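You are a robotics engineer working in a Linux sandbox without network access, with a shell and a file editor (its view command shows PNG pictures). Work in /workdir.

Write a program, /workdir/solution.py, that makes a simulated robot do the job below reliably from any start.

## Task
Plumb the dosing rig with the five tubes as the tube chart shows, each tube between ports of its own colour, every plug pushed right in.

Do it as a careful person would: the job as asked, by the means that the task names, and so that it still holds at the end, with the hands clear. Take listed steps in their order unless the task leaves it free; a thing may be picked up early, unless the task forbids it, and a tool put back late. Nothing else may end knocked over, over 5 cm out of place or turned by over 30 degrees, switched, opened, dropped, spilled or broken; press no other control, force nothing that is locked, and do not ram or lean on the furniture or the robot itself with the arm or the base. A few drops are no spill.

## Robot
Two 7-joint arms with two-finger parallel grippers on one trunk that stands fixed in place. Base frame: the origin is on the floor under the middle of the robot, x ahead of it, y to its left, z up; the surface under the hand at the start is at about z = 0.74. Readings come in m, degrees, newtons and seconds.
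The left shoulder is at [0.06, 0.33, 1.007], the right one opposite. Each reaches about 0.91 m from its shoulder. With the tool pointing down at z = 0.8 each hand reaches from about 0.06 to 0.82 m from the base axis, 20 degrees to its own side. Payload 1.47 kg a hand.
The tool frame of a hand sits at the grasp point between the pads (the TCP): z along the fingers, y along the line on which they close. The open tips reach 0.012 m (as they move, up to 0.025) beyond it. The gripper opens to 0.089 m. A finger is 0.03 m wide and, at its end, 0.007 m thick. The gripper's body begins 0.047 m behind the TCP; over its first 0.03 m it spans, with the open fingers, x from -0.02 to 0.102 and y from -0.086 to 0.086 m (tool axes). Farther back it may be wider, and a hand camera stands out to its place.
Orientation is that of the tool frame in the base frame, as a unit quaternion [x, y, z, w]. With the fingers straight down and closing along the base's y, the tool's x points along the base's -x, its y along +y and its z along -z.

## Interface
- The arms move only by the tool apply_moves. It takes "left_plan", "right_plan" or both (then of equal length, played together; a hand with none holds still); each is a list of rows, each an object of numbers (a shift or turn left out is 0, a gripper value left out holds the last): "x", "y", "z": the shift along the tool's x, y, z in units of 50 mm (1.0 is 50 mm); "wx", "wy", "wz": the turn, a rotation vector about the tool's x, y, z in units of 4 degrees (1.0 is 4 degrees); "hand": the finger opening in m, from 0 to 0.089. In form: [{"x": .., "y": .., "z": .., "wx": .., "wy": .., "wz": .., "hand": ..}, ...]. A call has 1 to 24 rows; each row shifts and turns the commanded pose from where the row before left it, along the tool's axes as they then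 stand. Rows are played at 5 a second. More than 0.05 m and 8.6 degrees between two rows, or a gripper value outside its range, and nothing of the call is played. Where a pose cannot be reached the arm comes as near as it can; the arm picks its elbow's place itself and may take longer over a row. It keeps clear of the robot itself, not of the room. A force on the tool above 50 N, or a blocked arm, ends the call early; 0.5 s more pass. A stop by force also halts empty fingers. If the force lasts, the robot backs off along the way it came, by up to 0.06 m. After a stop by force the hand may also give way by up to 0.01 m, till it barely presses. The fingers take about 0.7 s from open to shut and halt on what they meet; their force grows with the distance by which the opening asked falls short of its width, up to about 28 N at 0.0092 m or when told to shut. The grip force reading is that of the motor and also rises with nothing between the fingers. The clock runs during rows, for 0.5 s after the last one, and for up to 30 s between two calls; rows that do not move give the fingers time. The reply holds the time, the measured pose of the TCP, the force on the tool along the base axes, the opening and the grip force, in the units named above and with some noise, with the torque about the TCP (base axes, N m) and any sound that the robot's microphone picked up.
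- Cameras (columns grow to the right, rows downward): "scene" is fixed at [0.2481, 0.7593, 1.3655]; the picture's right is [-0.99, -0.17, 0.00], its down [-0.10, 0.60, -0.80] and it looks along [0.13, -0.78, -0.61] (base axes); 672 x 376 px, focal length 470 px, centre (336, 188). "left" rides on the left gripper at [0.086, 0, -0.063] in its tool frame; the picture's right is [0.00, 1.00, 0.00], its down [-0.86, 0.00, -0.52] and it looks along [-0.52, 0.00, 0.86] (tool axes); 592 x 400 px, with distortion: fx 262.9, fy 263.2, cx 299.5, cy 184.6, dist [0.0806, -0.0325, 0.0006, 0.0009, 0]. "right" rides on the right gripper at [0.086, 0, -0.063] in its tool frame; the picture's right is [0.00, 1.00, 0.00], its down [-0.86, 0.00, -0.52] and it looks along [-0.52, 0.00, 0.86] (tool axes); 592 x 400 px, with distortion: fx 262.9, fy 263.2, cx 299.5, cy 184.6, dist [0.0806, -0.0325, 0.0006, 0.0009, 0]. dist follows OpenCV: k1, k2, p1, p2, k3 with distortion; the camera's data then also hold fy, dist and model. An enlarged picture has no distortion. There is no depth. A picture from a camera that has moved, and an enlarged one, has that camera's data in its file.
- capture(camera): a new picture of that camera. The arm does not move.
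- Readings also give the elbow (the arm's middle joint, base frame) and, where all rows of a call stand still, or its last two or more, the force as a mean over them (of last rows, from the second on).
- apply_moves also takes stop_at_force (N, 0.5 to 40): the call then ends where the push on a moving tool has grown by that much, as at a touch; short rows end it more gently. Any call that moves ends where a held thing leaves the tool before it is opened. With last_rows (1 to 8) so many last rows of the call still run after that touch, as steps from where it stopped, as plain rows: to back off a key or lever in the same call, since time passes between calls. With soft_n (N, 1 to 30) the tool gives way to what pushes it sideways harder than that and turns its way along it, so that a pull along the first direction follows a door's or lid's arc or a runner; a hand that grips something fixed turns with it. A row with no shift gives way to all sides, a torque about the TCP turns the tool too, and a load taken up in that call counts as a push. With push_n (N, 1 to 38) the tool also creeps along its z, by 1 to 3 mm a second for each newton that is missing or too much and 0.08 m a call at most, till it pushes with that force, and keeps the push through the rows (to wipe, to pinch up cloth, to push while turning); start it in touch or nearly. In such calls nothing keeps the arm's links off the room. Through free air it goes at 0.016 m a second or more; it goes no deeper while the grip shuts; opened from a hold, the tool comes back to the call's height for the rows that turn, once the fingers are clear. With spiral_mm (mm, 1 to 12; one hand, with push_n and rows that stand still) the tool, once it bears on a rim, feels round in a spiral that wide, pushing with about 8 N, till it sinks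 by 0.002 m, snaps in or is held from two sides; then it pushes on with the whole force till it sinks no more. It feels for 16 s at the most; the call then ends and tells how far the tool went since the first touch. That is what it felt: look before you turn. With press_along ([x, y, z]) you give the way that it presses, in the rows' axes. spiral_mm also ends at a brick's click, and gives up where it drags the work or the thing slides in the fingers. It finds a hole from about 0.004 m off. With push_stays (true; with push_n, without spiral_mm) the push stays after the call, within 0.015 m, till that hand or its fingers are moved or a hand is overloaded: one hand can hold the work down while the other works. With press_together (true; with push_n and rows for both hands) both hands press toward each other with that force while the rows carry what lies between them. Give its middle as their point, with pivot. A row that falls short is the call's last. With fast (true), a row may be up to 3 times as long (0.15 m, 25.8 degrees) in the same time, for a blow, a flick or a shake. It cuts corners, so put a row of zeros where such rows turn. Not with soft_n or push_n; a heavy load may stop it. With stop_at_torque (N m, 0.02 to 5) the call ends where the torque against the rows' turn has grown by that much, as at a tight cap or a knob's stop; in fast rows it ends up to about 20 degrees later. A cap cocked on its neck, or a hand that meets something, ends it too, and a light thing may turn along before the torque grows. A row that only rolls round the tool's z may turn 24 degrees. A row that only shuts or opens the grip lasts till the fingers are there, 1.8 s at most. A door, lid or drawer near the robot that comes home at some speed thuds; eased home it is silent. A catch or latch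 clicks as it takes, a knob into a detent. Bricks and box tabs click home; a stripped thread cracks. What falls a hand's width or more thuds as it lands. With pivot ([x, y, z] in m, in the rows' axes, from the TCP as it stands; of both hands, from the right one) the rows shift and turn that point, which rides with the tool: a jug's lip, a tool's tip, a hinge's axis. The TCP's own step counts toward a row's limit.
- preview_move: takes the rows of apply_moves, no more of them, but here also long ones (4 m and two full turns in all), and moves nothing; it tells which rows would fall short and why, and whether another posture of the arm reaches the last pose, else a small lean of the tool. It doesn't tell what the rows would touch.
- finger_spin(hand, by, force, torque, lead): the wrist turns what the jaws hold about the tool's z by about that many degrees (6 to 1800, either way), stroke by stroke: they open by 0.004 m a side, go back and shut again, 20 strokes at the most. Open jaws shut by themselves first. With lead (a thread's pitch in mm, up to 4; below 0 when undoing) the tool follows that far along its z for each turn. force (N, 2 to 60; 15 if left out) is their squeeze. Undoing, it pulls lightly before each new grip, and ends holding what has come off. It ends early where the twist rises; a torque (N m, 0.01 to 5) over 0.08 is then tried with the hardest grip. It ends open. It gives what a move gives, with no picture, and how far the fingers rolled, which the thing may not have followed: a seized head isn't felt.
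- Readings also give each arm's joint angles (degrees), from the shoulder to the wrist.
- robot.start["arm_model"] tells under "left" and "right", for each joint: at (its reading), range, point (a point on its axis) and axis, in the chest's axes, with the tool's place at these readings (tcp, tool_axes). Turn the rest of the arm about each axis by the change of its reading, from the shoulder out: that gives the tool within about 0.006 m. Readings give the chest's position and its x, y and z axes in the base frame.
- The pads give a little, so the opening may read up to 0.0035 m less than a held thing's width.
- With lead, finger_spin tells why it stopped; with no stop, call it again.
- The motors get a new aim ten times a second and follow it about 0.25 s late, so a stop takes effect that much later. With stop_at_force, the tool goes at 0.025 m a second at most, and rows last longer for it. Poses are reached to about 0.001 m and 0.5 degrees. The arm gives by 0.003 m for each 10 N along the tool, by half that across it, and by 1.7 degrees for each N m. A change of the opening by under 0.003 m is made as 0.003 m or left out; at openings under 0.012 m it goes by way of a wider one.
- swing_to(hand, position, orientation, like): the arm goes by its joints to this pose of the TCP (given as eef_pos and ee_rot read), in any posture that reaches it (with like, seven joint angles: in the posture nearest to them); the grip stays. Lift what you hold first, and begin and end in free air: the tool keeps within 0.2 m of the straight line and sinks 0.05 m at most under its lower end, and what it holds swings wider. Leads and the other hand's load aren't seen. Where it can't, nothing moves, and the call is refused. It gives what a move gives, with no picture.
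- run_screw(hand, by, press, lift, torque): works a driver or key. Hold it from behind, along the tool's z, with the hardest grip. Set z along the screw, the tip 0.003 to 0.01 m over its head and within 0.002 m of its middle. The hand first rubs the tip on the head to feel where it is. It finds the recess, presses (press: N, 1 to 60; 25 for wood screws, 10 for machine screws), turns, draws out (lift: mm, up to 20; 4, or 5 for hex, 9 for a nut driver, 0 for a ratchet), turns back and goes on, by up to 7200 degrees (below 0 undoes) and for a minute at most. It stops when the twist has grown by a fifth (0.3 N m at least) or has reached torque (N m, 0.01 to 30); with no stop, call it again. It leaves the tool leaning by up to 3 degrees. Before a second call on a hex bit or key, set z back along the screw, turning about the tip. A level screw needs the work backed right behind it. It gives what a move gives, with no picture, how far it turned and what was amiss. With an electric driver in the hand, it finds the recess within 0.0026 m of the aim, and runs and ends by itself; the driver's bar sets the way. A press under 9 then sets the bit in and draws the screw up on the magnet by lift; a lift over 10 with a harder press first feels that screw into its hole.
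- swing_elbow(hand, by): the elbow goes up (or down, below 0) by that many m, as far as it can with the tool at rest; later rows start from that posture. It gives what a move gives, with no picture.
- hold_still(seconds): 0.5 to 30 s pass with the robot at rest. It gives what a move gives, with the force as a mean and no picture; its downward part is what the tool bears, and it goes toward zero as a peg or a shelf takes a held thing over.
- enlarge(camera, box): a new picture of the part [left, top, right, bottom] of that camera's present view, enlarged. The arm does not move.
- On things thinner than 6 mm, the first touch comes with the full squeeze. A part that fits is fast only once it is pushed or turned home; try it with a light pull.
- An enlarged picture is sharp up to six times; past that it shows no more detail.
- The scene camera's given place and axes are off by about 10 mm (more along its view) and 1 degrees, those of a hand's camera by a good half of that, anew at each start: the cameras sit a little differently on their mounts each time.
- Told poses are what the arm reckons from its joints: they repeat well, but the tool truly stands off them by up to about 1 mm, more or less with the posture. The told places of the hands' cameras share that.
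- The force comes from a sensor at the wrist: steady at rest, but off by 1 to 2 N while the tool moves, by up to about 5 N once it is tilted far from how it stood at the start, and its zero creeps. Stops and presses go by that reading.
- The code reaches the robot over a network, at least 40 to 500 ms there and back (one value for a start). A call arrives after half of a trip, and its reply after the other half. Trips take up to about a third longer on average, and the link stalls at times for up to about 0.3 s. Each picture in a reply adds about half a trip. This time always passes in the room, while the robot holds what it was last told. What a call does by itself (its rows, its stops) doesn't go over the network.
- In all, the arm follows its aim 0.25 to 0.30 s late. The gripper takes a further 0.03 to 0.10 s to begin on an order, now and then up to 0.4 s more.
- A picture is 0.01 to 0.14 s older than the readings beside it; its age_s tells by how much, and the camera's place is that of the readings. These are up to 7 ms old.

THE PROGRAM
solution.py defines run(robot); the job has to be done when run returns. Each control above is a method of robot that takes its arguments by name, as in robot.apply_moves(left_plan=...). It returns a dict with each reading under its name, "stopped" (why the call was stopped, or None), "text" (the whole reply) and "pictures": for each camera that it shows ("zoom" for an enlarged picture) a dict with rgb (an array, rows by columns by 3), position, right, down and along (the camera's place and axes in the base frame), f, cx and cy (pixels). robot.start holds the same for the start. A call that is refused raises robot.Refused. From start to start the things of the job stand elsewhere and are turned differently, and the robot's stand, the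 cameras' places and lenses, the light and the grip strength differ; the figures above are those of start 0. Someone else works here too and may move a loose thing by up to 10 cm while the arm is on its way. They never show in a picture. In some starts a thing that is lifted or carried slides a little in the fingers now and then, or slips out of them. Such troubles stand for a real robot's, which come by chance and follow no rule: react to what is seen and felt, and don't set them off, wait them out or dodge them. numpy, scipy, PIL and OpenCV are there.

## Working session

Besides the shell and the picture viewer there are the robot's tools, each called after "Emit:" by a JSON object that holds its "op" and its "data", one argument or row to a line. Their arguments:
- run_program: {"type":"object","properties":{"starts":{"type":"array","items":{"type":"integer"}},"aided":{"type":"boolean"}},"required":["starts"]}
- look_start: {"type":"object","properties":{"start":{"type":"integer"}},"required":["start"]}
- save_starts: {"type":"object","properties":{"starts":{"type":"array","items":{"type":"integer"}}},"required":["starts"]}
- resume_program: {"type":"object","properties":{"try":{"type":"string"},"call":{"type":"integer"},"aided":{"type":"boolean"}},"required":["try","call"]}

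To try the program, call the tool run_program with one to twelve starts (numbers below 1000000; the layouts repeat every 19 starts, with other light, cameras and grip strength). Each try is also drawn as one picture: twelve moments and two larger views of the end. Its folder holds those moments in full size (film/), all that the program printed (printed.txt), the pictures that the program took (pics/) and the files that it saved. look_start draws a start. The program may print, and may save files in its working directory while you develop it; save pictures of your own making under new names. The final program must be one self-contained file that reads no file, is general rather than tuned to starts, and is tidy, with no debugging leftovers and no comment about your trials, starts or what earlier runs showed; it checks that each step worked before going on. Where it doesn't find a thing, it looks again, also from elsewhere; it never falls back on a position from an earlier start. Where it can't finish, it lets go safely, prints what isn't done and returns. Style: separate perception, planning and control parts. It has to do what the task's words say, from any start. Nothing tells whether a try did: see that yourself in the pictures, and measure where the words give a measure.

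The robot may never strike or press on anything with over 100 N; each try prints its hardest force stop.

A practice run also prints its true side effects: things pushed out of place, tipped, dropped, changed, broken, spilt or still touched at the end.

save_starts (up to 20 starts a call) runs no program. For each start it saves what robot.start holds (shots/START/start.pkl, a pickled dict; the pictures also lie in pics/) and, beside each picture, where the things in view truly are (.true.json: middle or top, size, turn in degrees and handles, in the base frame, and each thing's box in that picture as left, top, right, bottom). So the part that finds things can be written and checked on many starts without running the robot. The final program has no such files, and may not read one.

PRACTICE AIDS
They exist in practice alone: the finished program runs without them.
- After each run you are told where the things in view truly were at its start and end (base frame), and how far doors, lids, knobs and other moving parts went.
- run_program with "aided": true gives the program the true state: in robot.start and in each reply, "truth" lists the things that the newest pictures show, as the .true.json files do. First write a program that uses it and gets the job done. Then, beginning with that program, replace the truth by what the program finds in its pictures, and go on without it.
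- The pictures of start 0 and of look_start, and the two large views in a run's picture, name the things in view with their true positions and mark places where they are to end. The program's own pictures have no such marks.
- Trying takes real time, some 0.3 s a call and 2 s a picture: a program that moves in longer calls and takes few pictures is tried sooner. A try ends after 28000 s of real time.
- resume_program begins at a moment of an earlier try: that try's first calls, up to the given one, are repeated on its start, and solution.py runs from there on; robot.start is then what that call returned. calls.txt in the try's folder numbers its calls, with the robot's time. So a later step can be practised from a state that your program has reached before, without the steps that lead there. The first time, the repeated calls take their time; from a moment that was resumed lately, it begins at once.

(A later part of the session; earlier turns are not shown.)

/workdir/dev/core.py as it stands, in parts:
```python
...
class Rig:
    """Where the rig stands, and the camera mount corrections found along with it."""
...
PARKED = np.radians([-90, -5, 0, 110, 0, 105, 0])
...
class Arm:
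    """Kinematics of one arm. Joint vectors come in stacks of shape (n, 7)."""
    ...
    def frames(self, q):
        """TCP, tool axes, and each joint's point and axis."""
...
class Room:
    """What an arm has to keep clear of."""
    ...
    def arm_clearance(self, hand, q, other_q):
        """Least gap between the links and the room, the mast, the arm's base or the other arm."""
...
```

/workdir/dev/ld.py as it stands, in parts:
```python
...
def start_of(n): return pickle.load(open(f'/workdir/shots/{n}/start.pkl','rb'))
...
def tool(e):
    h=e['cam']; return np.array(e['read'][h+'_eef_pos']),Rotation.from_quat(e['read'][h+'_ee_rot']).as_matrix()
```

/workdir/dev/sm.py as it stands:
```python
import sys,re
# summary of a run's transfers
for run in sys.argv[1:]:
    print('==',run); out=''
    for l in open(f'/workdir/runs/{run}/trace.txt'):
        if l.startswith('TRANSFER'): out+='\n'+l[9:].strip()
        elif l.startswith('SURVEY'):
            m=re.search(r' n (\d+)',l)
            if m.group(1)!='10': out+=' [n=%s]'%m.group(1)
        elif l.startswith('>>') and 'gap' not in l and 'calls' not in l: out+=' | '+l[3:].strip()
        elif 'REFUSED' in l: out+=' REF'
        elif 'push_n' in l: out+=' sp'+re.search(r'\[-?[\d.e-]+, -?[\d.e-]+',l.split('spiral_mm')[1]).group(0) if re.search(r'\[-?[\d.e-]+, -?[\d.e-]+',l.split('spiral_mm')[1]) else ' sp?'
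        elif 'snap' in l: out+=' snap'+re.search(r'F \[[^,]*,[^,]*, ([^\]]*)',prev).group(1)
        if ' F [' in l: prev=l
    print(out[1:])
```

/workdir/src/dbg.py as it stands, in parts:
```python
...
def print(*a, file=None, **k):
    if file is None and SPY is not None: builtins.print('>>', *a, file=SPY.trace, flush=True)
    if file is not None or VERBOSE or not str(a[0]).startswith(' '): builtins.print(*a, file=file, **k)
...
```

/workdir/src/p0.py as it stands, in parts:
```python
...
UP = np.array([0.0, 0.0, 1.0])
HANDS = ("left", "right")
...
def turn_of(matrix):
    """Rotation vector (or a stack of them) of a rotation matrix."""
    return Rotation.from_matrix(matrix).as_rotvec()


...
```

```bash
cd /workdir/dev; python3 sm.py 024_start2 024_start4 024_start6 024_start8 024_start12 024_start15 024_start16 | cut -c1-200
```

```text
== 024_start2
r b [-0.13  0.09  0.01] dip -2 -> 5 cost 1.8 grip 0.3 sl 84 az 36 (0, 0) sp[-0.0007, 0.0002 snap15.8
l b [-0.11 -0.25  0.02] dip 31 -> 7 cost 0.5 grip 0.0 sl 80 az 0 (0, 0) | setback: the plug slipped out of the fingers
l b [-0.12 -0.26  0.02] dip 30 -> 7 cost 0.6 grip 0.0 sl 80 az -12 (0, 0) sp[0.0, -0.0004 snap24.3
l g [-0.14  0.14  0.01] dip -1 -> 4 cost 2.2 grip 0.3 sl 84 az 0 (0, 1) REF REF sp[-0.002, -0.0003 snap24.4
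l g [-0.1  -0.21  0.02] dip 30 -> 6 cost 1.4 grip 0.0 sl 80 az -12 (0, 0) sp[-0.0001, -0.0007 snap12.3
l g [-0.15 -0.19  0.01] dip -1 -> 2 cost 2.7 grip 0.3 sl 84 az -36 (0, 0) sp[-0.0006, -0.0003 snap13.7
r g [-0.1   0.26  0.02] dip 15 -> 0 cost 0.9 grip 0.1 sl 84 az -24 (0, 0) REF sp[-0.0046, -0.0016 snap23.7
r y [-0.09 -0.11  0.01] dip -3 -> 9 cost 4.1 grip 0.3 sl 84 az 0 (0, 2) REF REF REF REF REF REF REF REF REF REF REF sp[-0.0007, 0.0 snap17.8
l y [-0.11 -0.12  0.02] dip 41 -> 8 cost 0.8 grip 0.1 sl 80 az -12 (0, 0) REF sp[-0.0018, 0.0001 snap20.8 [n=9]
l b [-0.19 -0.35  0.01] dip -8 -> 1 cost 5.6 grip 0.3 sl 84 az 24 (1, 3) | setback: the fingers did not close squarely on the blue plug [n=9]
l b [-0.21 -0.04  0.01] dip -5 -> 1 cost 6.2 grip 0.3 sl 84 az 36 (0, 2) sp[-0.0003, 0.0005 snap16.3 [n=9]
r b [-0.08 -0.06  0.02] dip 32 -> 3 cost 0.6 grip 0.1 sl 84 az 0 (0, 0) sp[-0.0012, -0.0009 snap22.2 [n=9] | not done: mixer OUT has no plug
== 024_start4
r b [-0.11  0.04  0.01] dip 0 -> 5 cost 1.7 grip 0.3 sl 84 az 24 (0, 0) sp[-0.0016, -0.0002 snap21.9
l b [-0.09 -0.25  0.02] dip 31 -> 7 cost 0.5 grip 0.0 sl 80 az 0 (0, 0) sp[0.0025, 0.0014 snap14.7
l b [-0.2  -0.24  0.01] dip -5 -> 3 cost 2.3 grip 0.3 sl 84 az -36 (0, 0) sp[0.0012, 0.0004 snap12.2
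l b [-0.16  0.15  0.02] dip 33 -> 1 cost 2.7 grip 1.1 sl 70 az 36 (0, 0) | setback: the blue plug does not show between the fingers
r b [-0.16  0.15  0.02] dip 28 -> 1 cost 2.1 grip 1.8 sl 70 az 0 (0, 0) | setback: the blue plug does not show between the fingers
l b [-0.16  0.15  0.02] dip 33 -> 1 cost 4.0 grip 2.6 sl 70 az 36 (0, 0) | setback: the blue plug does not show between the fingers
r b [-0.17  0.15  0.02] dip 36 -> 1 cost 3.9 grip 3.4 sl 70 az 0 (0, 0) | setback: the blue plug does not show between the fingers
r b [-0.17  0.15  0.02] dip 27 -> 1 cost 4.8 grip 4.1 sl 84 az -12 (0, 0) sp[-0.0007, -0.0002 snap15.9
l g [-0.17  0.27  0.01] dip 5 -> 4 cost 3.0 grip 0.0 sl 84 az 0 (0, 1) REF REF sp[-0.0006, 0.0002 snap18.4
l g [-0.09 -0.21  0.02] dip 33 -> 6 cost 1.3 grip 0.0 sl 80 az -12 (0, 0) sp[0.0002, -0.0005 snap13.6
l g [-0.22  0.18  0.01] dip -3 -> 0 cost 5.6 grip 0.3 sl 84 az 50 (0, 1) sp[-0.0003, 0.0006 snap18.3
r g [-0.1   0.03  0.02] dip 38 -> 2 cost 0.5 grip 0.0 sl 84 az 0 (0, 0) sp[-0.0003, 0.0005 snap15.3 | not done: mixer OUT has no plug; spray IN has no plug
== 024_start6
r b [-0.12 -0.21  0.01] dip -3 -> 3 cost 1.6 grip 0.3 sl 84 az 0 (0, 0) REF sp[-0.0004, 0.0003 snap16.3
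r b [-0.09  0.21  0.02] dip 10 -> 1 cost 0.7 grip 0.1 sl 84 az 0 (0, 0) | setback: the blue plug is not where it was seen
l b [-0.09  0.21  0.02] dip 32 -> 1 cost 1.3 grip 0.1 sl 84 az 0 (0, 1) REF sp[-0.0012, -0.0007
r b [-0.2   0.09  0.01] dip -1 -> 5 cost 2.3 grip 0.3 sl 84 az 36 (0, 0) sp[-0.0006, 0.0005 snap14.7
l b [-0.1  -0.25  0.02] dip 32 -> 7 cost 0.4 grip 0.1 sl 80 az 0 (0, 0) sp[-0.0003, -0.0003 snap14.6
r g [-0.23 -0.04  0.01] dip -1 -> 2 cost 2.4 grip 0.3 sl 84 az -12 (0, 0) REF REF REF sp[-0.0009, -0.0007 snap29.0 [n=9]
r g [-0.13  0.23  0.02] dip 40 -> 0 cost 1.2 grip 0.4 sl 84 az 0 (0, 0) sp[-0.0017, 0.0002 snap28.5 | a view was left out: the right arm fell short: stopped (right hand): the force on the tool passed 
r g [-0.14  0.3   0.01] dip -1 -> 4 cost 2.1 grip 0.3 sl 84 az 36 (0, 0) sp[-0.0008, 0.0003 snap12.7 [n=9]
l g [-0.05 -0.23  0.02] dip 39 -> 6 cost 7.8 grip 6.8 sl 70 az 0 (0, 0) | setback: the green plug does not show between the fingers [n=9]
r g [-0.05 -0.23  0.02] dip 37 -> 6 cost 7.3 grip 1.4 sl 80 az -12 (0, 0) sp[-0.0002, 0.0002 snap15.4 [n=9]
r y [-0.08  0.12  0.01] dip -1 -> 9 cost 8.1 grip 4.5 sl 84 az -50 (0, 0) sp[-0.0006, -0.0006 snap14.7 [n=9]
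l y [-0.1  -0.13  0.02] dip 42 -> 8 cost 1.1 grip 0.0 sl 80 az 0 (0, 0) sp[-0.0017, 0.0007 snap21.1 | a view was left out: the left arm fell short: stopped (left hand): the force on the tool passed it
l g [-0.06 -0.08  0.02] dip 29 -> 6 cost 2.0 grip 0.6 sl 80 az -12 (0, 0) sp[-0.0017, 0.0002 snap20.2 [n=9] | not done: water OUT has no plug; pump IN green has no plug; pump IN blue has no plug
== 024_start8
r b [-0.14 -0.31  0.01] dip 0 -> 3 cost 1.3 grip 0.3 sl 84 az 0 (0, 0) REF REF sp[-0.0006, 0.0005 snap14.5
r b [-0.09  0.22  0.02] dip 30 -> 1 cost 1.2 grip 0.9 sl 84 az 0 (0, 0) sp[-0.0007, -0.0001 snap23.6
r g [-0.23 -0.15  0.01] dip -2 -> 2 cost 1.8 grip 0.3 sl 84 az 0 (0, 0) REF sp[-0.0009, -0.0005 snap25.1
r g [-0.1   0.24  0.02] dip 19 -> 0 cost 0.4 grip 0.0 sl 84 az 0 (0, 0) sp[-0.0024, -0.0001 snap22.7 | a view was left out: the right arm fell short: stopped (right hand): the force on the tool passed
r g [ 0.01 -0.02  0.07] dip 13 -> 2 cost 1.6 grip 0.1 sl 84 az -12 (0, 0) sp[-0.0005, -0.0001 snap13.4 [n=9]
r g [-0.07  0.22  0.02] dip 43 -> 0 cost 0.3 grip 0.1 sl 84 az 0 (0, 0) sp[-0.0003, 0.0006 snap20.9
l b [-0.09 -0.19  0.01] dip -2 -> 7 cost 2.1 grip 0.5 sl 80 az -24 (0, 1) sp[-0.0018, -0.0003 snap14.7
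l b [-0.09  0.03  0.02] dip 30 -> 5 cost 1.6 grip 0.9 sl 84 az 0 (0, 0) sp[-0.0006, 0.0 snap22.5
l g [-0.24  0.24  0.01] dip -2 -> 4 cost 2.5 grip 0.3 sl 84 az 0 (0, 0) REF REF sp[-0.0011, 0.0002 snap23.0
l g [-0.1  -0.21  0.02] dip 32 -> 6 cost 1.2 grip 0.0 sl 80 az -12 (0, 0) sp[-0.0001, -0.0004 snap14.5
r y [-0.09 -0.08  0.01] dip 0 -> 9 cost 4.4 grip 0.3 sl 84 az 24 (0, 2) REF REF | setback: the right arm fell short: stopped (right hand): the arm was blocked; the commanded pose is now the measured o
r y [-0.12  0.22  0.01] dip -7 -> 9 cost 6.0 grip 0.4 sl 84 az -50 (2, 1) sp[-0.0003, -0.0005 snap18.5
l y [-0.08 -0.11  0.02] dip 29 -> 8 cost 0.8 grip 0.0 sl 80 az -12 (0, 0) sp[-0.001, 0.0001 snap20.0
l y [-0.07 -0.11  0.02] dip 27 -> 8 cost 0.8 grip 0.0 sl 80 az -12 (0, 0) sp[-0.0035, 0.0002 snap24.6 | all ten plugs are home
== 024_start12
r b [-0.12 -0.23  0.01] dip -3 -> 7 cost 1.9 grip 0.5 sl 80 az -12 (0, 0) REF REF sp[-0.0018, 0.0011 snap14.7
r b [-0.12  0.01  0.02] dip 35 -> 5 cost 1.9 grip 1.3 sl 84 az 0 (0, 0) sp[-0.0006, -0.0001 snap16.0
r g [-0.13  0.17  0.01] dip -5 -> 4 cost 2.7 grip 0.4 sl 84 az 12 (1, 0) sp[-0.0008, 0.0004 snap15.7
l g [-0.08 -0.21  0.02] dip 45 -> 6 cost 1.5 grip 0.0 sl 80 az -12 (0, 0) sp[-0.0008, 0.0001 snap16.1
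l y [-0.1   0.21  0.01] dip -1 -> 8 cost 3.0 grip 0.9 sl 80 az 12 (0, 0) REF sp[-0.0018, 0.0008 snap14.3
l y [-0.11 -0.39  0.02] dip 26 -> 9 cost 0.4 grip 0.0 sl 84 az 0 (0, 0) sp[-0.0015, 0.0001 snap19.6
l g [-0.25 -0.03  0.01] dip -4 -> 2 cost 5.0 grip 0.4 sl 84 az -36 (1, 1) sp[-0.0001, -0.0001 snap11.0
l g [-0.1   0.27  0.01] dip 28 -> 0 cost 2.6 grip 1.3 sl 70 az 50 (0, 0) | setback: the green plug does not show between the fingers
r g [-0.1   0.27  0.02] dip 10 -> 0 cost 1.1 grip 0.2 sl 84 az -24 (0, 0) | setback: the fingers did not close squarely on the green plug
l g [-0.1   0.27  0.01] dip 17 -> 0 cost 2.5 grip 1.0 sl 70 az 50 (0, 0) | setback: the green plug does not show between the fingers
r g [-0.11  0.27  0.02] dip 6 -> 0 cost 1.1 grip 0.2 sl 84 az -24 (0, 0) | setback: the fingers did not close squarely on the green plug
l g [-0.1   0.27  0.01] dip 26 -> 0 cost 3.3 grip 1.7 sl 70 az 50 (0, 0) | setback: the green plug does not show between the fingers
l g [-0.11  0.27  0.02] dip 9 -> 0 cost 3.0 grip 0.2 sl 84 az 50 (0, 0) sp[0.0004, 0.0 snap16.2
l b [-0.19 -0.05  0.01] dip -3 -> 1 cost 6.3 grip 0.3 sl 84 az 36 (1, 0) sp[-0.0009, 0.0003 snap15.9
r b [-0.09 -0.04  0.02] dip 38 -> 3 cost 0.5 grip 0.0 sl 84 az 0 (0, 0) REF sp[-0.0005, 0.0004 snap15.4 | all ten plugs are home
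== 024_start15
l g [-0.19  0.11  0.01] dip 0 -> 4 cost 1.9 grip 0.3 sl 84 az 12 (0, 0) REF REF sp[-0.0008, 0.0003 snap14.7
l g [-0.13 -0.18  0.02] dip 29 -> 6 cost 0.5 grip 0.0 sl 80 az -12 (0, 0) sp[-0.0005, 0.0002 snap16.4
l b [-0.16 -0.27  0.01] dip -2 -> 7 cost 2.2 grip 0.5 sl 80 az -24 (0, 1) sp[-0.0006, 0.0 snap20.1
r b [-0.14 -0.    0.02] dip 33 -> 5 cost 2.3 grip 1.6 sl 84 az 0 (0, 0) sp[0.0001, 0.001 snap11.9
r g [-0.15 -0.1   0.01] dip -3 -> 2 cost 1.6 grip 0.3 sl 84 az -12 (0, 0) sp[-0.0009, -0.0009 snap15.8
r g [-0.11  0.24  0.02] dip 28 -> 0 cost 0.8 grip 0.0 sl 84 az 0 (0, 0) | setback: the fingers did not close squarely on the green plug
r g [-0.11  0.24  0.02] dip 40 -> 0 cost 0.5 grip 0.2 sl 84 az 0 (0, 0) REF REF REF sp[-0.0008, -0.0003 snap15.6
r b [-0.09 -0.2   0.01] dip -5 -> 3 cost 1.6 grip 0.4 sl 84 az 0 (0, 0) | setback: the plug slipped out of the fingers
r b [-0.11  0.1   0.01] dip -1 -> 1 cost 3.6 grip 0.8 sl 84 az 12 (1, 3) sp[-0.0006, -0.0002 snap17.8
l b [-0.08 -0.05  0.02] dip 41 -> 3 cost 2.5 grip 1.7 sl 84 az 0 (0, 0) sp[-0.0002, -0.0001 snap20.1
r y [-0.08 -0.12  0.01] dip 0 -> 9 cost 4.2 grip 0.2 sl 84 az 24 (0, 2) REF REF | setback: the right arm fell short: stopped (right hand): the arm was blocked (hand on something outside); the commande
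r y [-0.16  0.17  0.01] dip -4 -> 9 cost 5.7 grip 0.3 sl 84 az -24 (2, 3) sp[-0.0003, 0.0
l y [-0.08 -0.11  0.02] dip 22 -> 8 cost 0.8 grip 0.4 sl 80 az 0 (0, 0) sp[-0.0006, -0.0001 snap21.0 | press [9] snap8.0 | all ten plugs are home
== 024_start16
r g [-0.23 -0.11  0.01] dip -1 -> 2 cost 1.5 grip 0.3 sl 84 az -12 (0, 0) REF REF sp[-0.0008, 0.0004 snap28.0
r g [-0.1   0.25  0.02] dip 30 -> 0 cost 0.3 grip 0.0 sl 84 az 0 (0, 0) sp[-0.0007, -0.0007 snap28.5 [n=9]
r b [-0.13  0.11  0.01] dip -1 -> 1 cost 1.7 grip 0.3 sl 84 az 12 (0, 0) sp[-0.0004, 0.0001 snap16.3 [n=9]
l b [-0.12 -0.03  0.02] dip 39 -> 3 cost 2.2 grip 1.6 sl 84 az 0 (0, 0) sp[0.0003, -0.0005 snap14.0 [n=9]
l b [-0.15 -0.28  0.01] dip 0 -> 7 cost 2.2 grip 0.5 sl 80 az -24 (0, 1) sp[-0.0005, -0.0006 snap15.3 [n=9]
r b [-0.1   0.04  0.02] dip 29 -> 5 cost 0.9 grip 0.0 sl 84 az 0 (0, 1) sp[-0.0003, 0.0005 snap23.4 [n=9]
l g [-0.1  -0.2   0.01] dip 0 -> 6 cost 2.6 grip 0.4 sl 80 az -12 (0, 1) sp[-0.0003, -0.0006 snap15.3 [n=9]
r g [-0.11  0.06  0.02] dip 32 -> 4 cost 0.7 grip 0.0 sl 84 az 0 (0, 0) sp[-0.0006, -0.0002 snap15.6 [n=9] | not done: pump IN green has no plug; mixer OUT has no plug; spray IN has no plug
```

```bash
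cd /workdir; sed -n 445,474p runs/024_start6/trace.txt | cut -c1-230; echo; sed -n 345,370p runs/024_start13/trace.txt | cut -c1-230; grep -c "stopped in row" runs/024_start*/trace.txt
```

```text
     fit m0.51 moved [-3.2 -0.4  0.2] 1.5 deg axis [-0.023 -0.001 -1.   ] truth [1.  0.1 1.5]
     ring [0.1 0.3 0. ]
300 apply r t 571.1 w636+1.2 [0.4611, 0.1556, 0.8523] q [54, 43, 19, 109, -113, 85, 148] F [-0.3, -0.1, 0.6] o 0.015  
301 enlarge {'camera': 'right', 'box': [194, 218, 426, 374]} view 72
     fit m0.42 moved [0.7 0.1 0.1] 0.7 deg axis [ 0.012 -0.001 -1.   ] truth [-0.3 -0.4  2. ]
     fit m0.51 moved [-1.3  0.2  1.8] 1.2 deg axis [-0.022  0.001 -1.   ] truth [ 1.8 -0.6  0.2]
     ring [-0.2  0.   0. ]
302 apply r t 572.3 w638+0.9 [0.4629, 0.1556, 0.8454] q [55, 45, 18, 108, -114, 87, 148] F [-0.4, -0.2, 0.6] o 0.015  
303 hold_ r t 573.5 w639+0.8 [0.4628, 0.1555, 0.8452] q [55, 45, 18, 108, -114, 87, 148] F [-0.3, -0.2, 0.5] M [0.0, 0.11, 0.03] o 0.015  
304 apply r t 575.4 w639+1.9 [0.462, 0.1551, 0.8373] q [55, 46, 18, 108, -114, 87, 149] F [-0.8, -0.5, 0.7] o 0.015 {'stop_at_force': 2.5} ["stopped in row 7 (right hand): touch lies on the row's line, as far al"]
305 apply r t 578.5 w641+3.3 [0.4604, 0.1554, 0.8307] q [56, 48, 18, 106, -114, 89, 150] F [0.2, -0.3, 1.1] o 0.015 {'push_n': 10, 'spiral_mm': 5} ['the right : [-0.0017, 0.0002, -0.0068]', 'stopped in row 3 (right hand): it sank 
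306 apply r t 579.8 w645+1.0 [0.4603, 0.1554, 0.8306] q [56, 48, 18, 106, -113, 90, 150] F [-2.6, -3.1, 8.1] M [-0.08, 0.1, -0.04] o 0.015  
307 apply r t 581.0 w646+1.2 [0.4604, 0.1554, 0.8306] q [56, 48, 18, 106, -113, 89, 150] F [-3.1, -2.5, 10.7] M [-0.06, 0.06, 0.0] o 0.015  
308 apply r t 582.3 w647+0.9 [0.4603, 0.1554, 0.8305] q [56, 48, 18, 106, -113, 90, 151] F [-3.0, -2.8, 13.3] M [-0.06, 0.01, -0.01] o 0.015  
309 apply r t 583.6 w648+1.0 [0.4603, 0.1552, 0.8304] q [56, 48, 18, 106, -114, 89, 151] F [-2.2, -2.5, 15.5] M [-0.06, -0.06, -0.02] o 0.015  
310 apply r t 584.9 w649+1.1 [0.4604, 0.1551, 0.8303] q [56, 48, 18, 106, -114, 89, 151] F [-1.1, -0.6, 17.1] M [-0.02, -0.14, 0.03] o 0.015  
311 apply r t 586.1 w650+1.0 [0.4605, 0.1551, 0.8299] q [56, 48, 18, 106, -114, 89, 151] F [-1.7, -1.1, 18.7] M [-0.03, -0.16, 0.01] o 0.015  
312 apply r t 587.4 w651+1.1 [0.4604, 0.1551, 0.8296] q [56, 48, 18, 106, -114, 90, 151] F [-1.3, -0.9, 21.4] M [-0.04, -0.2, 0.0] o 0.015  
313 apply r t 588.7 w652+1.1 [0.4605, 0.1552, 0.829] q [56, 48, 18, 106, -113, 89, 151] F [-1.9, -1.5, 23.4] M [-0.04, -0.21, -0.03] o 0.015  
314 apply r t 590.0 w653+1.0 [0.4604, 0.1552, 0.8288] q [56, 48, 18, 106, -114, 90, 152] F [-1.4, -1.4, 25.9] M [-0.06, -0.22, -0.04] o 0.015  
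315 apply r t 591.3 w654+1.2 [0.4609, 0.1552, 0.8281] q [56, 48, 18, 106, -113, 89, 151] F [-1.8, -1.8, 27.8] M [-0.08, -0.26, -0.01] o 0.015  
316 apply r t 592.6 w655+1.0 [0.4609, 0.1551, 0.8279] q [56, 48, 18, 106, -113, 89, 151] F [-0.9, -0.1, 28.5] M [-0.04, -0.32, 0.02] o 0.015  
317 apply r t 593.9 w656+1.3 [0.4616, 0.1554, 0.8238] q [56, 48, 18, 105, -113, 88, 151] F [2.0, 2.0, 25.0] M [-0.05, -0.27, 0.11] o 0.015  ['heard: snap']
318 apply r t 595.4 w657+1.1 [0.4615, 0.1554, 0.8237] q [56, 48, 18, 105, -113, 88, 151] F [-0.2, -0.5, 0.8] o 0.0255  
319 apply r t 596.9 w659+1.0 [0.4369, 0.1503, 0.8223] q [57, 47, 19, 108, -111, 91, 151] F [8.2, -0.9, 14.3] o 0.0252  
320 enlarge {'camera': 'right', 'box': [188, 152, 406, 298]} view 73
     fit m0.69 moved [ 0.   0.3 -3.6] 1.1 deg axis [ 0.    0.02 -1.  ] truth [ 1.5 -0.4  0.6]
>>    gap 0 -0.0006345011292070435
321 apply r t 598.3 w660+0.8 [0.4295, 0.1515, 0.8212] q [58, 47, 19, 109, -111, 90, 151] F [-6.2, -0.4, 1.4] o 0.0255 {'stop_at_force': 12} ["stopped in row 1 (right hand): touch lies on the row's line, as far al"]
322 swing r t 600.1 w661+1.9 [0.4705, 0.0399, 0.8783] q [50, 31, 18, 115, -89, 84, 125] F [0.4, -1.4, 0.3] o 0.0313  ['heard: pop', 'stops so far: 1, the hardest at 50 N', 'stopped (right hand): the force on the tool passed its li

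     fit m0.73 moved [ 1.8  0.2 -0.9] 7.9 deg axis [-0.133 -0.027 -0.991] truth [ 0.3 -0.   0.6]
     ring [-0.  -0.4  0. ]
239 apply r t 400.9 w474+2.8 [0.5556, 0.1529, 0.8412] q [39, 49, 21, 107, -141, 81, 151] F [0.4, 0.7, -0.4] o 0.0147  
240 enlarge {'camera': 'right', 'box': [199, 205, 417, 352]} view 51
     fit m0.78 moved [-0.7  0.4 -0.4] 0.1 deg axis [-0.003 -0.002 -1.   ] truth [-0.  -0.2  0.6]
     fit m0.78 moved [-0.7  0.4 -0.5] 0.1 deg axis [-0.003 -0.002 -1.   ] truth [-0.  -0.2  0.6]
     ring [-0.5 -0.1  0. ]
241 apply r t 402.2 w478+1.5 [0.5539, 0.1528, 0.8345] q [39, 50, 21, 106, -141, 83, 152] F [0.2, 1.3, -0.1] o 0.0147  
242 hold_ r t 403.2 w480+2.5 [0.554, 0.1528, 0.8348] q [39, 50, 21, 106, -141, 83, 152] F [0.2, 1.1, -0.1] M [-0.06, 0.06, -0.16] o 0.0147  
243 apply r t 405.6 w482+3.1 [0.5547, 0.1533, 0.8243] q [40, 52, 21, 105, -142, 83, 152] F [0.7, 1.4, 1.2] o 0.0147 {'stop_at_force': 2.5} ["stopped in row 6 (right hand): touch lies on the row's line, as far al"]
244 apply r t 411.8 w485+8.0 [0.5539, 0.1534, 0.8183] q [40, 54, 20, 104, -142, 85, 152] F [-0.4, 0.7, 1.6] o 0.0147 {'push_n': 10, 'spiral_mm': 5} ['the right : [-0.0006, 0.0003, -0.0047]', 'stopped in row 3 (right hand): it sank
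245 apply r t 413.0 w493+1.7 [0.5538, 0.1534, 0.8181] q [41, 54, 20, 104, -142, 86, 152] F [-2.5, -1.5, 7.1] M [-0.09, 0.03, -0.21] o 0.0147  
246 apply r t 414.2 w495+1.6 [0.5539, 0.1535, 0.8182] q [41, 54, 20, 104, -142, 86, 152] F [-3.4, -2.1, 9.5] M [-0.1, -0.05, -0.2] o 0.0147  
247 apply r t 415.4 w497+1.6 [0.5538, 0.1533, 0.8181] q [41, 54, 20, 104, -142, 86, 153] F [-1.4, 0.4, 10.3] M [-0.02, -0.14, -0.16] o 0.0147  
248 apply r t 416.6 w498+1.2 [0.5537, 0.1532, 0.8179] q [41, 54, 20, 104, -142, 86, 153] F [-1.0, 0.1, 12.6] M [-0.02, -0.17, -0.16] o 0.0147  
249 apply r t 417.8 w499+1.6 [0.5537, 0.1532, 0.8178] q [41, 54, 20, 104, -142, 86, 153] F [-2.1, -1.0, 15.2] M [-0.04, -0.2, -0.19] o 0.0147  
250 apply r t 419.0 w501+1.0 [0.5536, 0.1532, 0.8177] q [41, 54, 20, 104, -142, 87, 153] F [-0.6, 0.5, 16.4] M [0.01, -0.25, -0.19] o 0.0147  
251 apply r t 420.2 w502+1.4 [0.5538, 0.1532, 0.8173] q [41, 54, 20, 104, -142, 86, 153] F [-1.3, -0.1, 18.0] M [-0.01, -0.25, -0.16] o 0.0147  
252 apply r t 421.5 w503+1.4 [0.554, 0.1531, 0.8132] q [40, 54, 20, 104, -142, 86, 154] F [0.9, 1.6, 15.1] M [-0.03, -0.19, -0.16] o 0.0147  ['heard: snap']
253 apply r t 422.9 w505+1.6 [0.554, 0.1531, 0.813] q [40, 54, 20, 104, -142, 86, 154] F [0.2, 1.0, 0.1] o 0.0255  
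254 apply r t 424.1 w506+0.9 [0.5275, 0.1441, 0.8104] q [42, 53, 21, 109, -140, 89, 154] F [6.0, 1.6, 8.2] o 0.026  
255 enlarge {'camera': 'right', 'box': [203, 145, 398, 277]} view 52
     fit m0.79 moved [-0.   0.1 -3.2] 1.4 deg axis [-0.005  0.023 -1.   ] truth [0.9 0.5 0.2]
>>    gap 2 -0.00017814383229985964
256 apply r t 425.4 w508+0.8 [0.5242, 0.1434, 0.8103] q [42, 52, 21, 110, -140, 88, 154] F [-0.5, 0.2, 1.6] o 0.026 {'stop_at_force': 12} ["stopped in row 1 (right hand): touch lies on the row's line, as far al"]
257 swing r t 427.2 w509+2.7 [0.5635, 0.0433, 0.8594] q [38, 38, 20, 109, -106, 77, 123] F [10.6, 23.3, -13.6] o 0.04  ['stops so far: 1, the hardest at 58 N', 'stopped (right hand): the force on the tool passed its limit at 58 N 
runs/024_start0/trace.txt:44
runs/024_start11/trace.txt:26
runs/024_start12/trace.txt:25
runs/024_start13/trace.txt:32
runs/024_start15/trace.txt:40
runs/024_start16/trace.txt:20
runs/024_start17/trace.txt:27
runs/024_start2/trace.txt:27
runs/024_start3/trace.txt:25
runs/024_start4/trace.txt:20
runs/024_start6/trace.txt:31
runs/024_start8/trace.txt:35
```

```bash
cd /workdir; grep -h "'stop_at_force': 12" runs/024_start*/trace.txt | grep "stopped in" | cut -c1-200; cat dev/e8.py; cat dev/t14.py; ls runs/024_start6; sed -n 318,324p runs/024_start6/calls.txt | cut -c1-400
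```

```text
256 apply r t 425.4 w508+0.8 [0.5242, 0.1434, 0.8103] q [42, 52, 21, 110, -140, 88, 154] F [-0.5, 0.2, 1.6] o 0.026 {'stop_at_force': 12} ["stopped in row 1 (right hand): touch lies on the row's line,
118 apply r t 216.6 w244+1.6 [0.4797, 0.2003, 0.8201] q [66, 52, 4, 94, -107, 77, 146] F [-4.6, 0.5, -0.3] o 0.0255 {'stop_at_force': 12} ["stopped in row 1 (right hand): touch lies on the row's line,
352 apply r t 608.6 w689+0.6 [0.437, 0.2024, 0.8259] q [71, 51, 5, 94, -100, 82, 145] F [-1.7, -0.2, -3.8] o 0.0257 {'stop_at_force': 12} ["stopped in row 1 (right hand): touch lies on the row's line,
323 apply r t 576.9 w614+0.6 [0.4384, 0.2809, 0.8238] q [60, 51, 13, 96, -129, 68, 148] F [-2.7, -2.9, 2.2] o 0.0264 {'stop_at_force': 12} ["stopped in row 1 (right hand): touch lies on the row's line
258 apply r t 485.9 w560+0.7 [0.4279, -0.0066, 0.8123] q [7, 45, 48, 149, -149, 105, 154] F [-0.3, -0.1, 1.0] o 0.0255 {'stop_at_force': 12} ["stopped in row 1 (right hand): touch lies on the row's li
321 apply r t 598.3 w660+0.8 [0.4295, 0.1515, 0.8212] q [58, 47, 19, 109, -111, 90, 151] F [-6.2, -0.4, 1.4] o 0.0255 {'stop_at_force': 12} ["stopped in row 1 (right hand): touch lies on the row's lin
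319 apply r t 547.8 w624+0.8 [0.4824, 0.2507, 0.8212] q [72, 63, -1, 76, -102, 79, 141] F [-0.2, 0.3, 0.7] o 0.0257 {'stop_at_force': 12} ['stops so far: 1, the hardest at 57 N', "stopped in row 1 (ri
def run(robot):
    s=robot.start
    h=min(HANDS,key=lambda h:s[h+'_opening'])
    hands=Hands.__new__(Hands); hands.robot=robot; hands.reading=s
    p0,R0=hands.pose(h)
    def truth():
        tr=robot.capture(camera=h)['truth']; t=min([t for t in tr if 'tube plug' in t['name']],key=lambda t:np.linalg.norm(t['centre']-p0)); return t['centre'],t['tilt'],t['yaw']
    T=truth(); print(h,p0,T)
    bore=np.array(T[0])-0.018*UP
    hands.slide(h,p0+0.014*UP,step=0.004)
    r=hands.call('hold_still',seconds=0.6); F0=hands.force(h); M0=np.array(r[h+'_ft_torque']); print('zero',F0,M0,truth())
    hands.slide(h,p0,R0,step=0.003)
    r=hands.call('hold_still',seconds=0.6)
    for k in range(1,16):
        p,R=hands.pose(h); F=hands.force(h)-F0; M=np.array(r[h+'_ft_torque'])-M0+np.cross(p-bore,F)
        print(k,((p-p0)*1e3).round(1),np.degrees(turn_of(R@R0.T)).round(1),F.round(1),M.round(2),'SNAP' if hands.heard('snap') else '',r['stopped'] or '')
        if F[2]>36 or hands.heard('snap'): break
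        shift=-0.002*UP+F*[1,1,0]*0.0003; spin=M*[1,1,0]*4.0
        row=dict(zip(('x','y','z','wx','wy','wz'),map(float,np.r_[R.T@shift/0.05,R.T@spin/4])))
        r=hands.call('apply_moves',**{h+'_plan':[row,{},{},{}]},pivot=(R.T@(bore-p)).tolist())
    print(truth())
from ld import *
L=load(sys.argv[1]); idx=[int(i) for i in sys.argv[2].split(',')]; x0,x1=map(int,sys.argv[3].split(',')) if len(sys.argv)>3 else (0,592)
nc=int(sys.argv[4]) if len(sys.argv)>4 else 5; S=float(sys.argv[5]) if len(sys.argv)>5 else 1
ims=[]
for i in idx:
    im=L[i]['pic']['rgb'][:,x0:x1,::-1]; im=cv2.resize(im,None,fx=S,fy=S,interpolation=cv2.INTER_CUBIC if S>1 else cv2.INTER_AREA).copy(); cv2.putText(im,str(i),(5,18),0,0.6,(0,0,255),2); ims.append(im)
H=max(i.shape[0] for i in ims); W=max(i.shape[1] for i in ims)
ims=[np.pad(i,((0,H-i.shape[0]),(0,W-i.shape[1]),(0,0))) for i in ims]
while len(ims)%nc: ims.append(ims[0]*0)
cv2.imwrite('/workdir/dev/v.png',np.vstack([np.hstack(ims[i:i+nc]) for i in range(0,len(ims),nc)]))
calls.txt
film
film.png
log.pkl
pics
printed.txt
solution.py
surveys.pkl
trace.txt
318 595.4 s apply_moves
319 596.9 s apply_moves
320 597.0 s enlarge
321 598.3 s apply_moves
322 600.1 s swing_to
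323 604.0 s swing_to
324 607.6 s swing_to
```

```bash
cd /workdir/dev; cat > t33.py <<'E'
from ld import *
import re
arms={h:Arm(start_of(0),h) for h in HANDS}
rows=[]
for f in sorted(glob.glob('/workdir/runs/024_*/trace.txt')):
    Ls=open(f).read().split('\n')
    for i,l in enumerate(Ls):
        if l.startswith('>>    gap') and 'apply' in Ls[i-3] and 'apply' in Ls[i-4] and ' o 0.02' in Ls[i-4]:
            def ps(l):
                a=[np.array(eval(x)) for x in re.findall(r'\[[-\d., e]+\]',l)[:3]]; return l.split()[2],a
            h,(p0,q0,F0)=ps(Ls[i-4]); _,(p1,q1,F1)=ps(Ls[i-3]); h='left' if h=='l' else 'right'
            arm=arms[h]; tcp,tool,pts,ax=arm.frames(np.radians([q0,q1])); exp=p0-0.03*tool[0][:,2]+0.003*UP
            room=Room(arms); room.rig=Rig(np.array([0.5,0,0.74,0]),{})
            rows.append((np.linalg.norm(F1),f.split('/')[3],h[0],l.split()[2],q1,((p1-exp)*1e3).round(0),F1,'tilt',np.degrees(turn_of(tool[1]@tool[0].T)).round(0),'wrist z',(pts[1,4:,2]-0.74).round(3),'pitch %.0f'%np.degrees(np.arcsin(-tool[0][2,2])), 'gap %.3f'%room.arm_clearance(h,np.radians([q1]),PARKED)[0]))
rows.sort(key=lambda r:-r[0])
for r in rows[:22]+rows[-5:]: print(*r[1:])
print(len(rows))
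E
python3 t33.py
```

```text
024_start16 r 0 [  66   53    4   93 -108   77  147] [ 5. -6. -6.] [10.2 -0.9 16.2] tilt [-0.  0.  1.] wrist z [0.162 0.162 0.092] pitch 4 gap 0.046
024_start6 r 0 [  57   47   19  108 -111   91  151] [ 5. -5. -6.] [ 8.2 -0.9 14.3] tilt [-2. -0. -1.] wrist z [0.167 0.167 0.096] pitch 3 gap 0.046
024_start0 l 9 [  70   49    6   99 -103   82  148] [ 6.  6. -8.] [ 8.7  0.4 11.8] tilt [ 1.  0. -1.] wrist z [0.172 0.172 0.101] pitch 4 gap 0.014
024_start13 r 5 [  19   44   36  125 -136   90  152] [ 3. -6. -6.] [10.4  0.7  9.7] tilt [-1.  0. -0.] wrist z [0.17  0.17  0.095] pitch 5 gap 0.050
024_start16 r 2 [  17   45   40  135 -146   96  153] [ 2. -4. -6.] [9.9 2.4 9.9] tilt [-1.  1. -0.] wrist z [0.152 0.152 0.078] pitch 2 gap 0.032
024_start0 r 4 [ 74  55   1  95 -82  96 150] [ 1. -5. -5.] [ 2.  -4.4 13.1] tilt [-1.  1.  0.] wrist z [0.134 0.134 0.069] pitch -1 gap 0.011
024_start8 r 2 [  43   49   26  114 -123   96  154] [ 2. -5. -5.] [ 7.2 -0.8 10.8] tilt [ 0.  1. -0.] wrist z [0.145 0.145 0.076] pitch -1 gap 0.027
024_start8 r 0 [  72   63   -1   76 -102   78  141] [ 5. -5. -5.] [ 8.6 -0.8  9.5] tilt [-0.  1. -0.] wrist z [0.146 0.146 0.086] pitch -1 gap 0.014
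024_start8 r 1 [  63   50    8   99 -110   81  149] [ 3. -5. -5.] [ 7.  -0.2 10.6] tilt [-1.  1.  0.] wrist z [0.164 0.164 0.094] pitch 3 gap 0.048
024_start6 r 2 [   7   46   48  149 -150  106  155] [ 1. -3. -8.] [7.4 1.3 9.6] tilt [-0.  0.  0.] wrist z [0.152 0.152 0.077] pitch 4 gap 0.032
024_start17 r 0 [  71   51    5   94 -100   81  146] [ 6. -6. -6.] [ 8.7 -1.3  8.1] tilt [ 1.  0. -0.] wrist z [0.176 0.176 0.105] pitch 5 gap 0.003
024_start8 r 0 [  71   62    1   77 -101   77  140] [ 4. -5. -8.] [ 6.9 -0.5  9.6] tilt [-1. -0. -0.] wrist z [0.151 0.151 0.087] pitch 4 gap 0.011
024_start13 l 8 [  26   45   29  118 -141   75  151] [ 3.  5. -8.] [ 6.4 -0.4  9.4] tilt [ 1.  0. -0.] wrist z [0.167 0.167 0.084] pitch 10 gap 0.040
024_start13 r 3 [  45   48   19  108 -122   85  152] [ 2. -5. -8.] [6.5 0.3 9.1] tilt [-0. -0.  0.] wrist z [0.159 0.159 0.087] pitch 4 gap 0.041
024_start13 r 2 [  42   53   21  109 -140   89  154] [ 3. -3. -3.] [6.  1.6 8.2] tilt [-2.  1.  1.] wrist z [0.121 0.121 0.057] pitch -4 gap 0.002
024_start2 r 0 [  60   51   13   96 -130   68  148] [ 4. -5. -8.] [5.2 0.2 8.8] tilt [-1.  1.  1.] wrist z [0.174 0.174 0.099] pitch 5 gap 0.044
024_start17 r 3 [  12   49   48  144 -143  111  153] [ 3. -3. -3.] [5.9 0.5 8. ] tilt [-1.  1. -1.] wrist z [0.147 0.147 0.076] pitch 1 gap 0.029
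024_start3 l 8 [ 60  64  -1  72 -95  71 135] [  2.   4. -10.] [6.6 0.3 7.2] tilt [ 1.  0. -0.] wrist z [0.156 0.156 0.087] pitch 9 gap 0.023
024_start3 l 0 [ -16   43   45  138 -138  101  154] [-2.  3. -9.] [5.5 2.5 7.4] tilt [0. 0. 2.] wrist z [0.169 0.169 0.096] pitch 3 gap 0.002
024_start0 r 0 [  63   53   10   95 -130   71  150] [ 3. -3. -8.] [5.6 1.  7.5] tilt [ 1. -0. -1.] wrist z [0.157 0.157 0.086] pitch 3 gap 0.038
024_start13 l 6 [  37   46   22  112 -115   86  152] [ 2.  8. -8.] [5.3 6.2 4.3] tilt [ 2.  1. -0.] wrist z [0.165 0.165 0.086] pitch 8 gap 0.041
024_start3 r 1 [  58   56    2   86 -113   69  145] [ 1. -3. -7.] [4.9 0.5 7.5] tilt [-1.  1.  1.] wrist z [0.165 0.165 0.096] pitch 4 gap 0.024
024_start6 r 6 [ -19   28   38  168 -174   94  164] [-1. -2. -3.] [-0.2 -0.2  0.3] tilt [-0.  1. -0.] wrist z [0.17  0.17  0.084] pitch 7 gap 0.040
024_start15 l 4 [   4   43   42  148 -156  102  157] [-3.  3. -7.] [-0.3 -0.2  0.1] tilt [ 0.  0. -1.] wrist z [0.147 0.147 0.074] pitch 2 gap 0.027
024_start0 r 3 [  45   48   32  114 -113   98  150] [-2. -2. -5.] [-0.1 -0.3 -0.1] tilt [-2.  0.  0.] wrist z [0.167 0.167 0.091] pitch 6 gap 0.046
024_start12 r 7 [   1   45   51  150 -148  101  153] [-2. -2. -5.] [0.  0.3 0.1] tilt [-1.  1. -0.] wrist z [0.162 0.162 0.081] pitch 7 gap 0.037
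024_start6 r 9 [ -37   25   -9  142   84   91 -167] [-1.  0. -3.] [-0.1  0.   0.3] tilt [0. 0. 0.] wrist z [0.196 0.196 0.115] pitch 4 gap -0.025
123
```

```bash
cd /workdir; n=$(grep -n "blocked" runs/024_start15/trace.txt | head -1 | cut -d: -f1); sed -n "$((n-10)),$((n+3))p" runs/024_start15/trace.txt | cut -c1-330; echo;  n=$(grep -n "blocked" runs/024_start8/trace.txt | head -1 | cut -d: -f1); sed -n "$((n-9)),$((n+2))p" runs/024_start8/trace.txt | cut -c1-250; grep -h REFUSED runs/024_*/trace.txt | cut -c1-200 | sed 's/[0-9.]\+/N/g' | sort | uniq -c | sort -rn; grep -l "hardest press" runs/024_*/trace.txt
```

```text
473 swing r t 846.0 w904+1.6 [0.4015, 0.1407, 1.0746] q [57, 6, 10, 104, -49, 60, -8] F [-0.4, 0.1, -0.7] o 0.0147  
474 swing r t 847.5 w906+2.0 [0.3962, 0.0995, 1.0683] q [67, -6, 1, 126, -81, 54, 18] F [0.0, -0.1, -0.6] o 0.0147  
475 swing r t 848.9 w907+1.9 [0.3942, 0.0569, 1.061] q [71, -10, -2, 144, -113, 64, 47] F [0.0, -0.1, -0.5] o 0.0147  
476 swing r t 850.2 w909+1.7 [0.3947, 0.0168, 1.0536] q [68, -4, 0, 156, -133, 90, 70] F [-0.1, -0.1, -0.8] o 0.0147  
REFUSED swing_to it found no way there; nothing moved
477 swing r t 851.5 w911+1.6 [0.4063, -0.0072, 1.0454] q [67, 6, -2, 156, -137, 107, 81] F [0.5, -0.3, -1.0] o 0.0147  
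478 swing r t 852.6 w913+1.5 [0.3972, -0.0224, 1.0479] q [77, 17, -15, 157, -139, 123, 93] F [0.2, -0.4, -0.8] o 0.0147  
REFUSED swing_to it found no way there; nothing moved
479 swing r t 853.8 w915+1.4 [0.4085, -0.0592, 1.0398] q [72, 29, -14, 153, -132, 136, 108] F [0.2, -0.1, -0.8] o 0.0147  
480 swing r t 855.0 w916+1.4 [0.4031, -0.0885, 1.0256] q [67, 40, -13, 149, -126, 149, 123] F [0.3, 0.2, -0.7] o 0.0147  
481 swing r t 856.4 w917+1.9 [0.4374, -0.1402, 0.9753] q [44, 44, 7, 145, -122, 150, 138] F [0.0, -0.3, -0.6] o 0.0147  ['the right wrist leant on something, up to 48 N', 'hardest press of base, trunk or arm so far: 37 N', 'stops so far: 1', 'stopped (right hand): the arm was blocked (hand on something outside);']
482 swing r t 857.9 w919+1.8 [0.4007, -0.0607, 1.0437] q [69, 39, -14, 145, -128, 148, 118] F [0.3, -0.1, -0.7] o 0.0147  ['hardest press of base, trunk or arm so far: 37 N', 'stops so far: 1']
483 swing r t 859.2 w921+1.6 [0.3966, -0.0226, 1.0468] q [78, 16, -15, 157, -139, 123, 93] F [0.3, -0.2, -0.7] o 0.0147  ['hardest press of base, trunk or arm so far: 37 N', 'stops so far: 1']
484 swing r t 860.7 w923+1.7 [0.3941, 0.0165, 1.054] q [79, -5, -12, 156, -134, 90, 70] F [0.0, -0.2, -1.1] o 0.0147  ['hardest press of base, trunk or arm so far: 37 N', 'stops so far: 1']

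533 swing r t 905.2 w958+1.9 [0.3969, 0.1331, 1.0685] q [67, 2, 4, 118, -78, 59, 18] F [0.5, -0.4, -0.3] o 0.0148  ['stops so far: 1, the hardest at 57 N']
534 swing r t 906.7 w960+1.9 [0.3944, 0.0827, 1.0614] q [66, -5, 5, 138, -109, 67, 46] F [0.5, 0.2, 0.1] o 0.0148  ['stops so far: 1, the hardest at 57 N']
535 swing r t 908.0 w961+1.7 [0.3945, 0.0333, 1.0532] q [64, -1, 6, 152, -130, 91, 69] F [0.6, 0.1, 0.1] o 0.0148  ['stops so far: 1, the hardest at 57 N']
REFUSED swing_to it found no way there; nothing moved
536 swing r t 909.2 w963+1.7 [0.406, 0.0056, 1.0439] q [68, 8, -1, 154, -134, 107, 80] F [0.9, 0.9, 0.2] o 0.0148  ['stops so far: 1, the hardest at 57 N']
537 swing r t 910.4 w965+1.5 [0.3982, -0.014, 1.0468] q [77, 18, -14, 155, -138, 122, 92] F [0.7, 0.2, 0.0] o 0.0148  ['stops so far: 1, the hardest at 57 N']
REFUSED swing_to it found no way there; nothing moved
538 swing r t 911.6 w967+1.5 [0.4089, -0.0553, 1.0378] q [72, 29, -13, 152, -132, 135, 108] F [0.8, 0.4, 0.1] o 0.0148  ['stops so far: 1, the hardest at 57 N']
539 swing r t 912.8 w968+1.4 [0.4033, -0.0884, 1.0247] q [66, 40, -13, 149, -126, 149, 123] F [1.1, 0.4, 0.3] o 0.0148  ['stops so far: 1, the hardest at 57 N']
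540 swing r t 914.3 w970+2.0 [0.4471, -0.1549, 0.9631] q [38, 44, 12, 145, -123, 148, 141] F [1.1, 0.4, 0.1] o 0.0148  ['the right wrist leant on something, up to 30 N', 'stops so far: 2, the hardest at 57 N', 'stopped (right hand): the arm was block
541 swing r t 915.8 w972+1.8 [0.4032, -0.0887, 1.0254] q [67, 40, -13, 149, -126, 149, 123] F [1.0, 0.1, 0.3] o 0.0148  ['the right wrist leant on something, up to 8 N', 'stops so far: 2, the hardest at 57 N']
542 swing r t 917.2 w973+1.8 [0.3972, -0.0139, 1.0463] q [79, 18, -15, 155, -137, 122, 92] F [0.9, -0.1, 0.3] o 0.0148  ['stops so far: 2, the hardest at 57 N']
     81 REFUSED swing_to it found no way there; nothing moved
runs/024_start0/trace.txt
runs/024_start15/trace.txt
```

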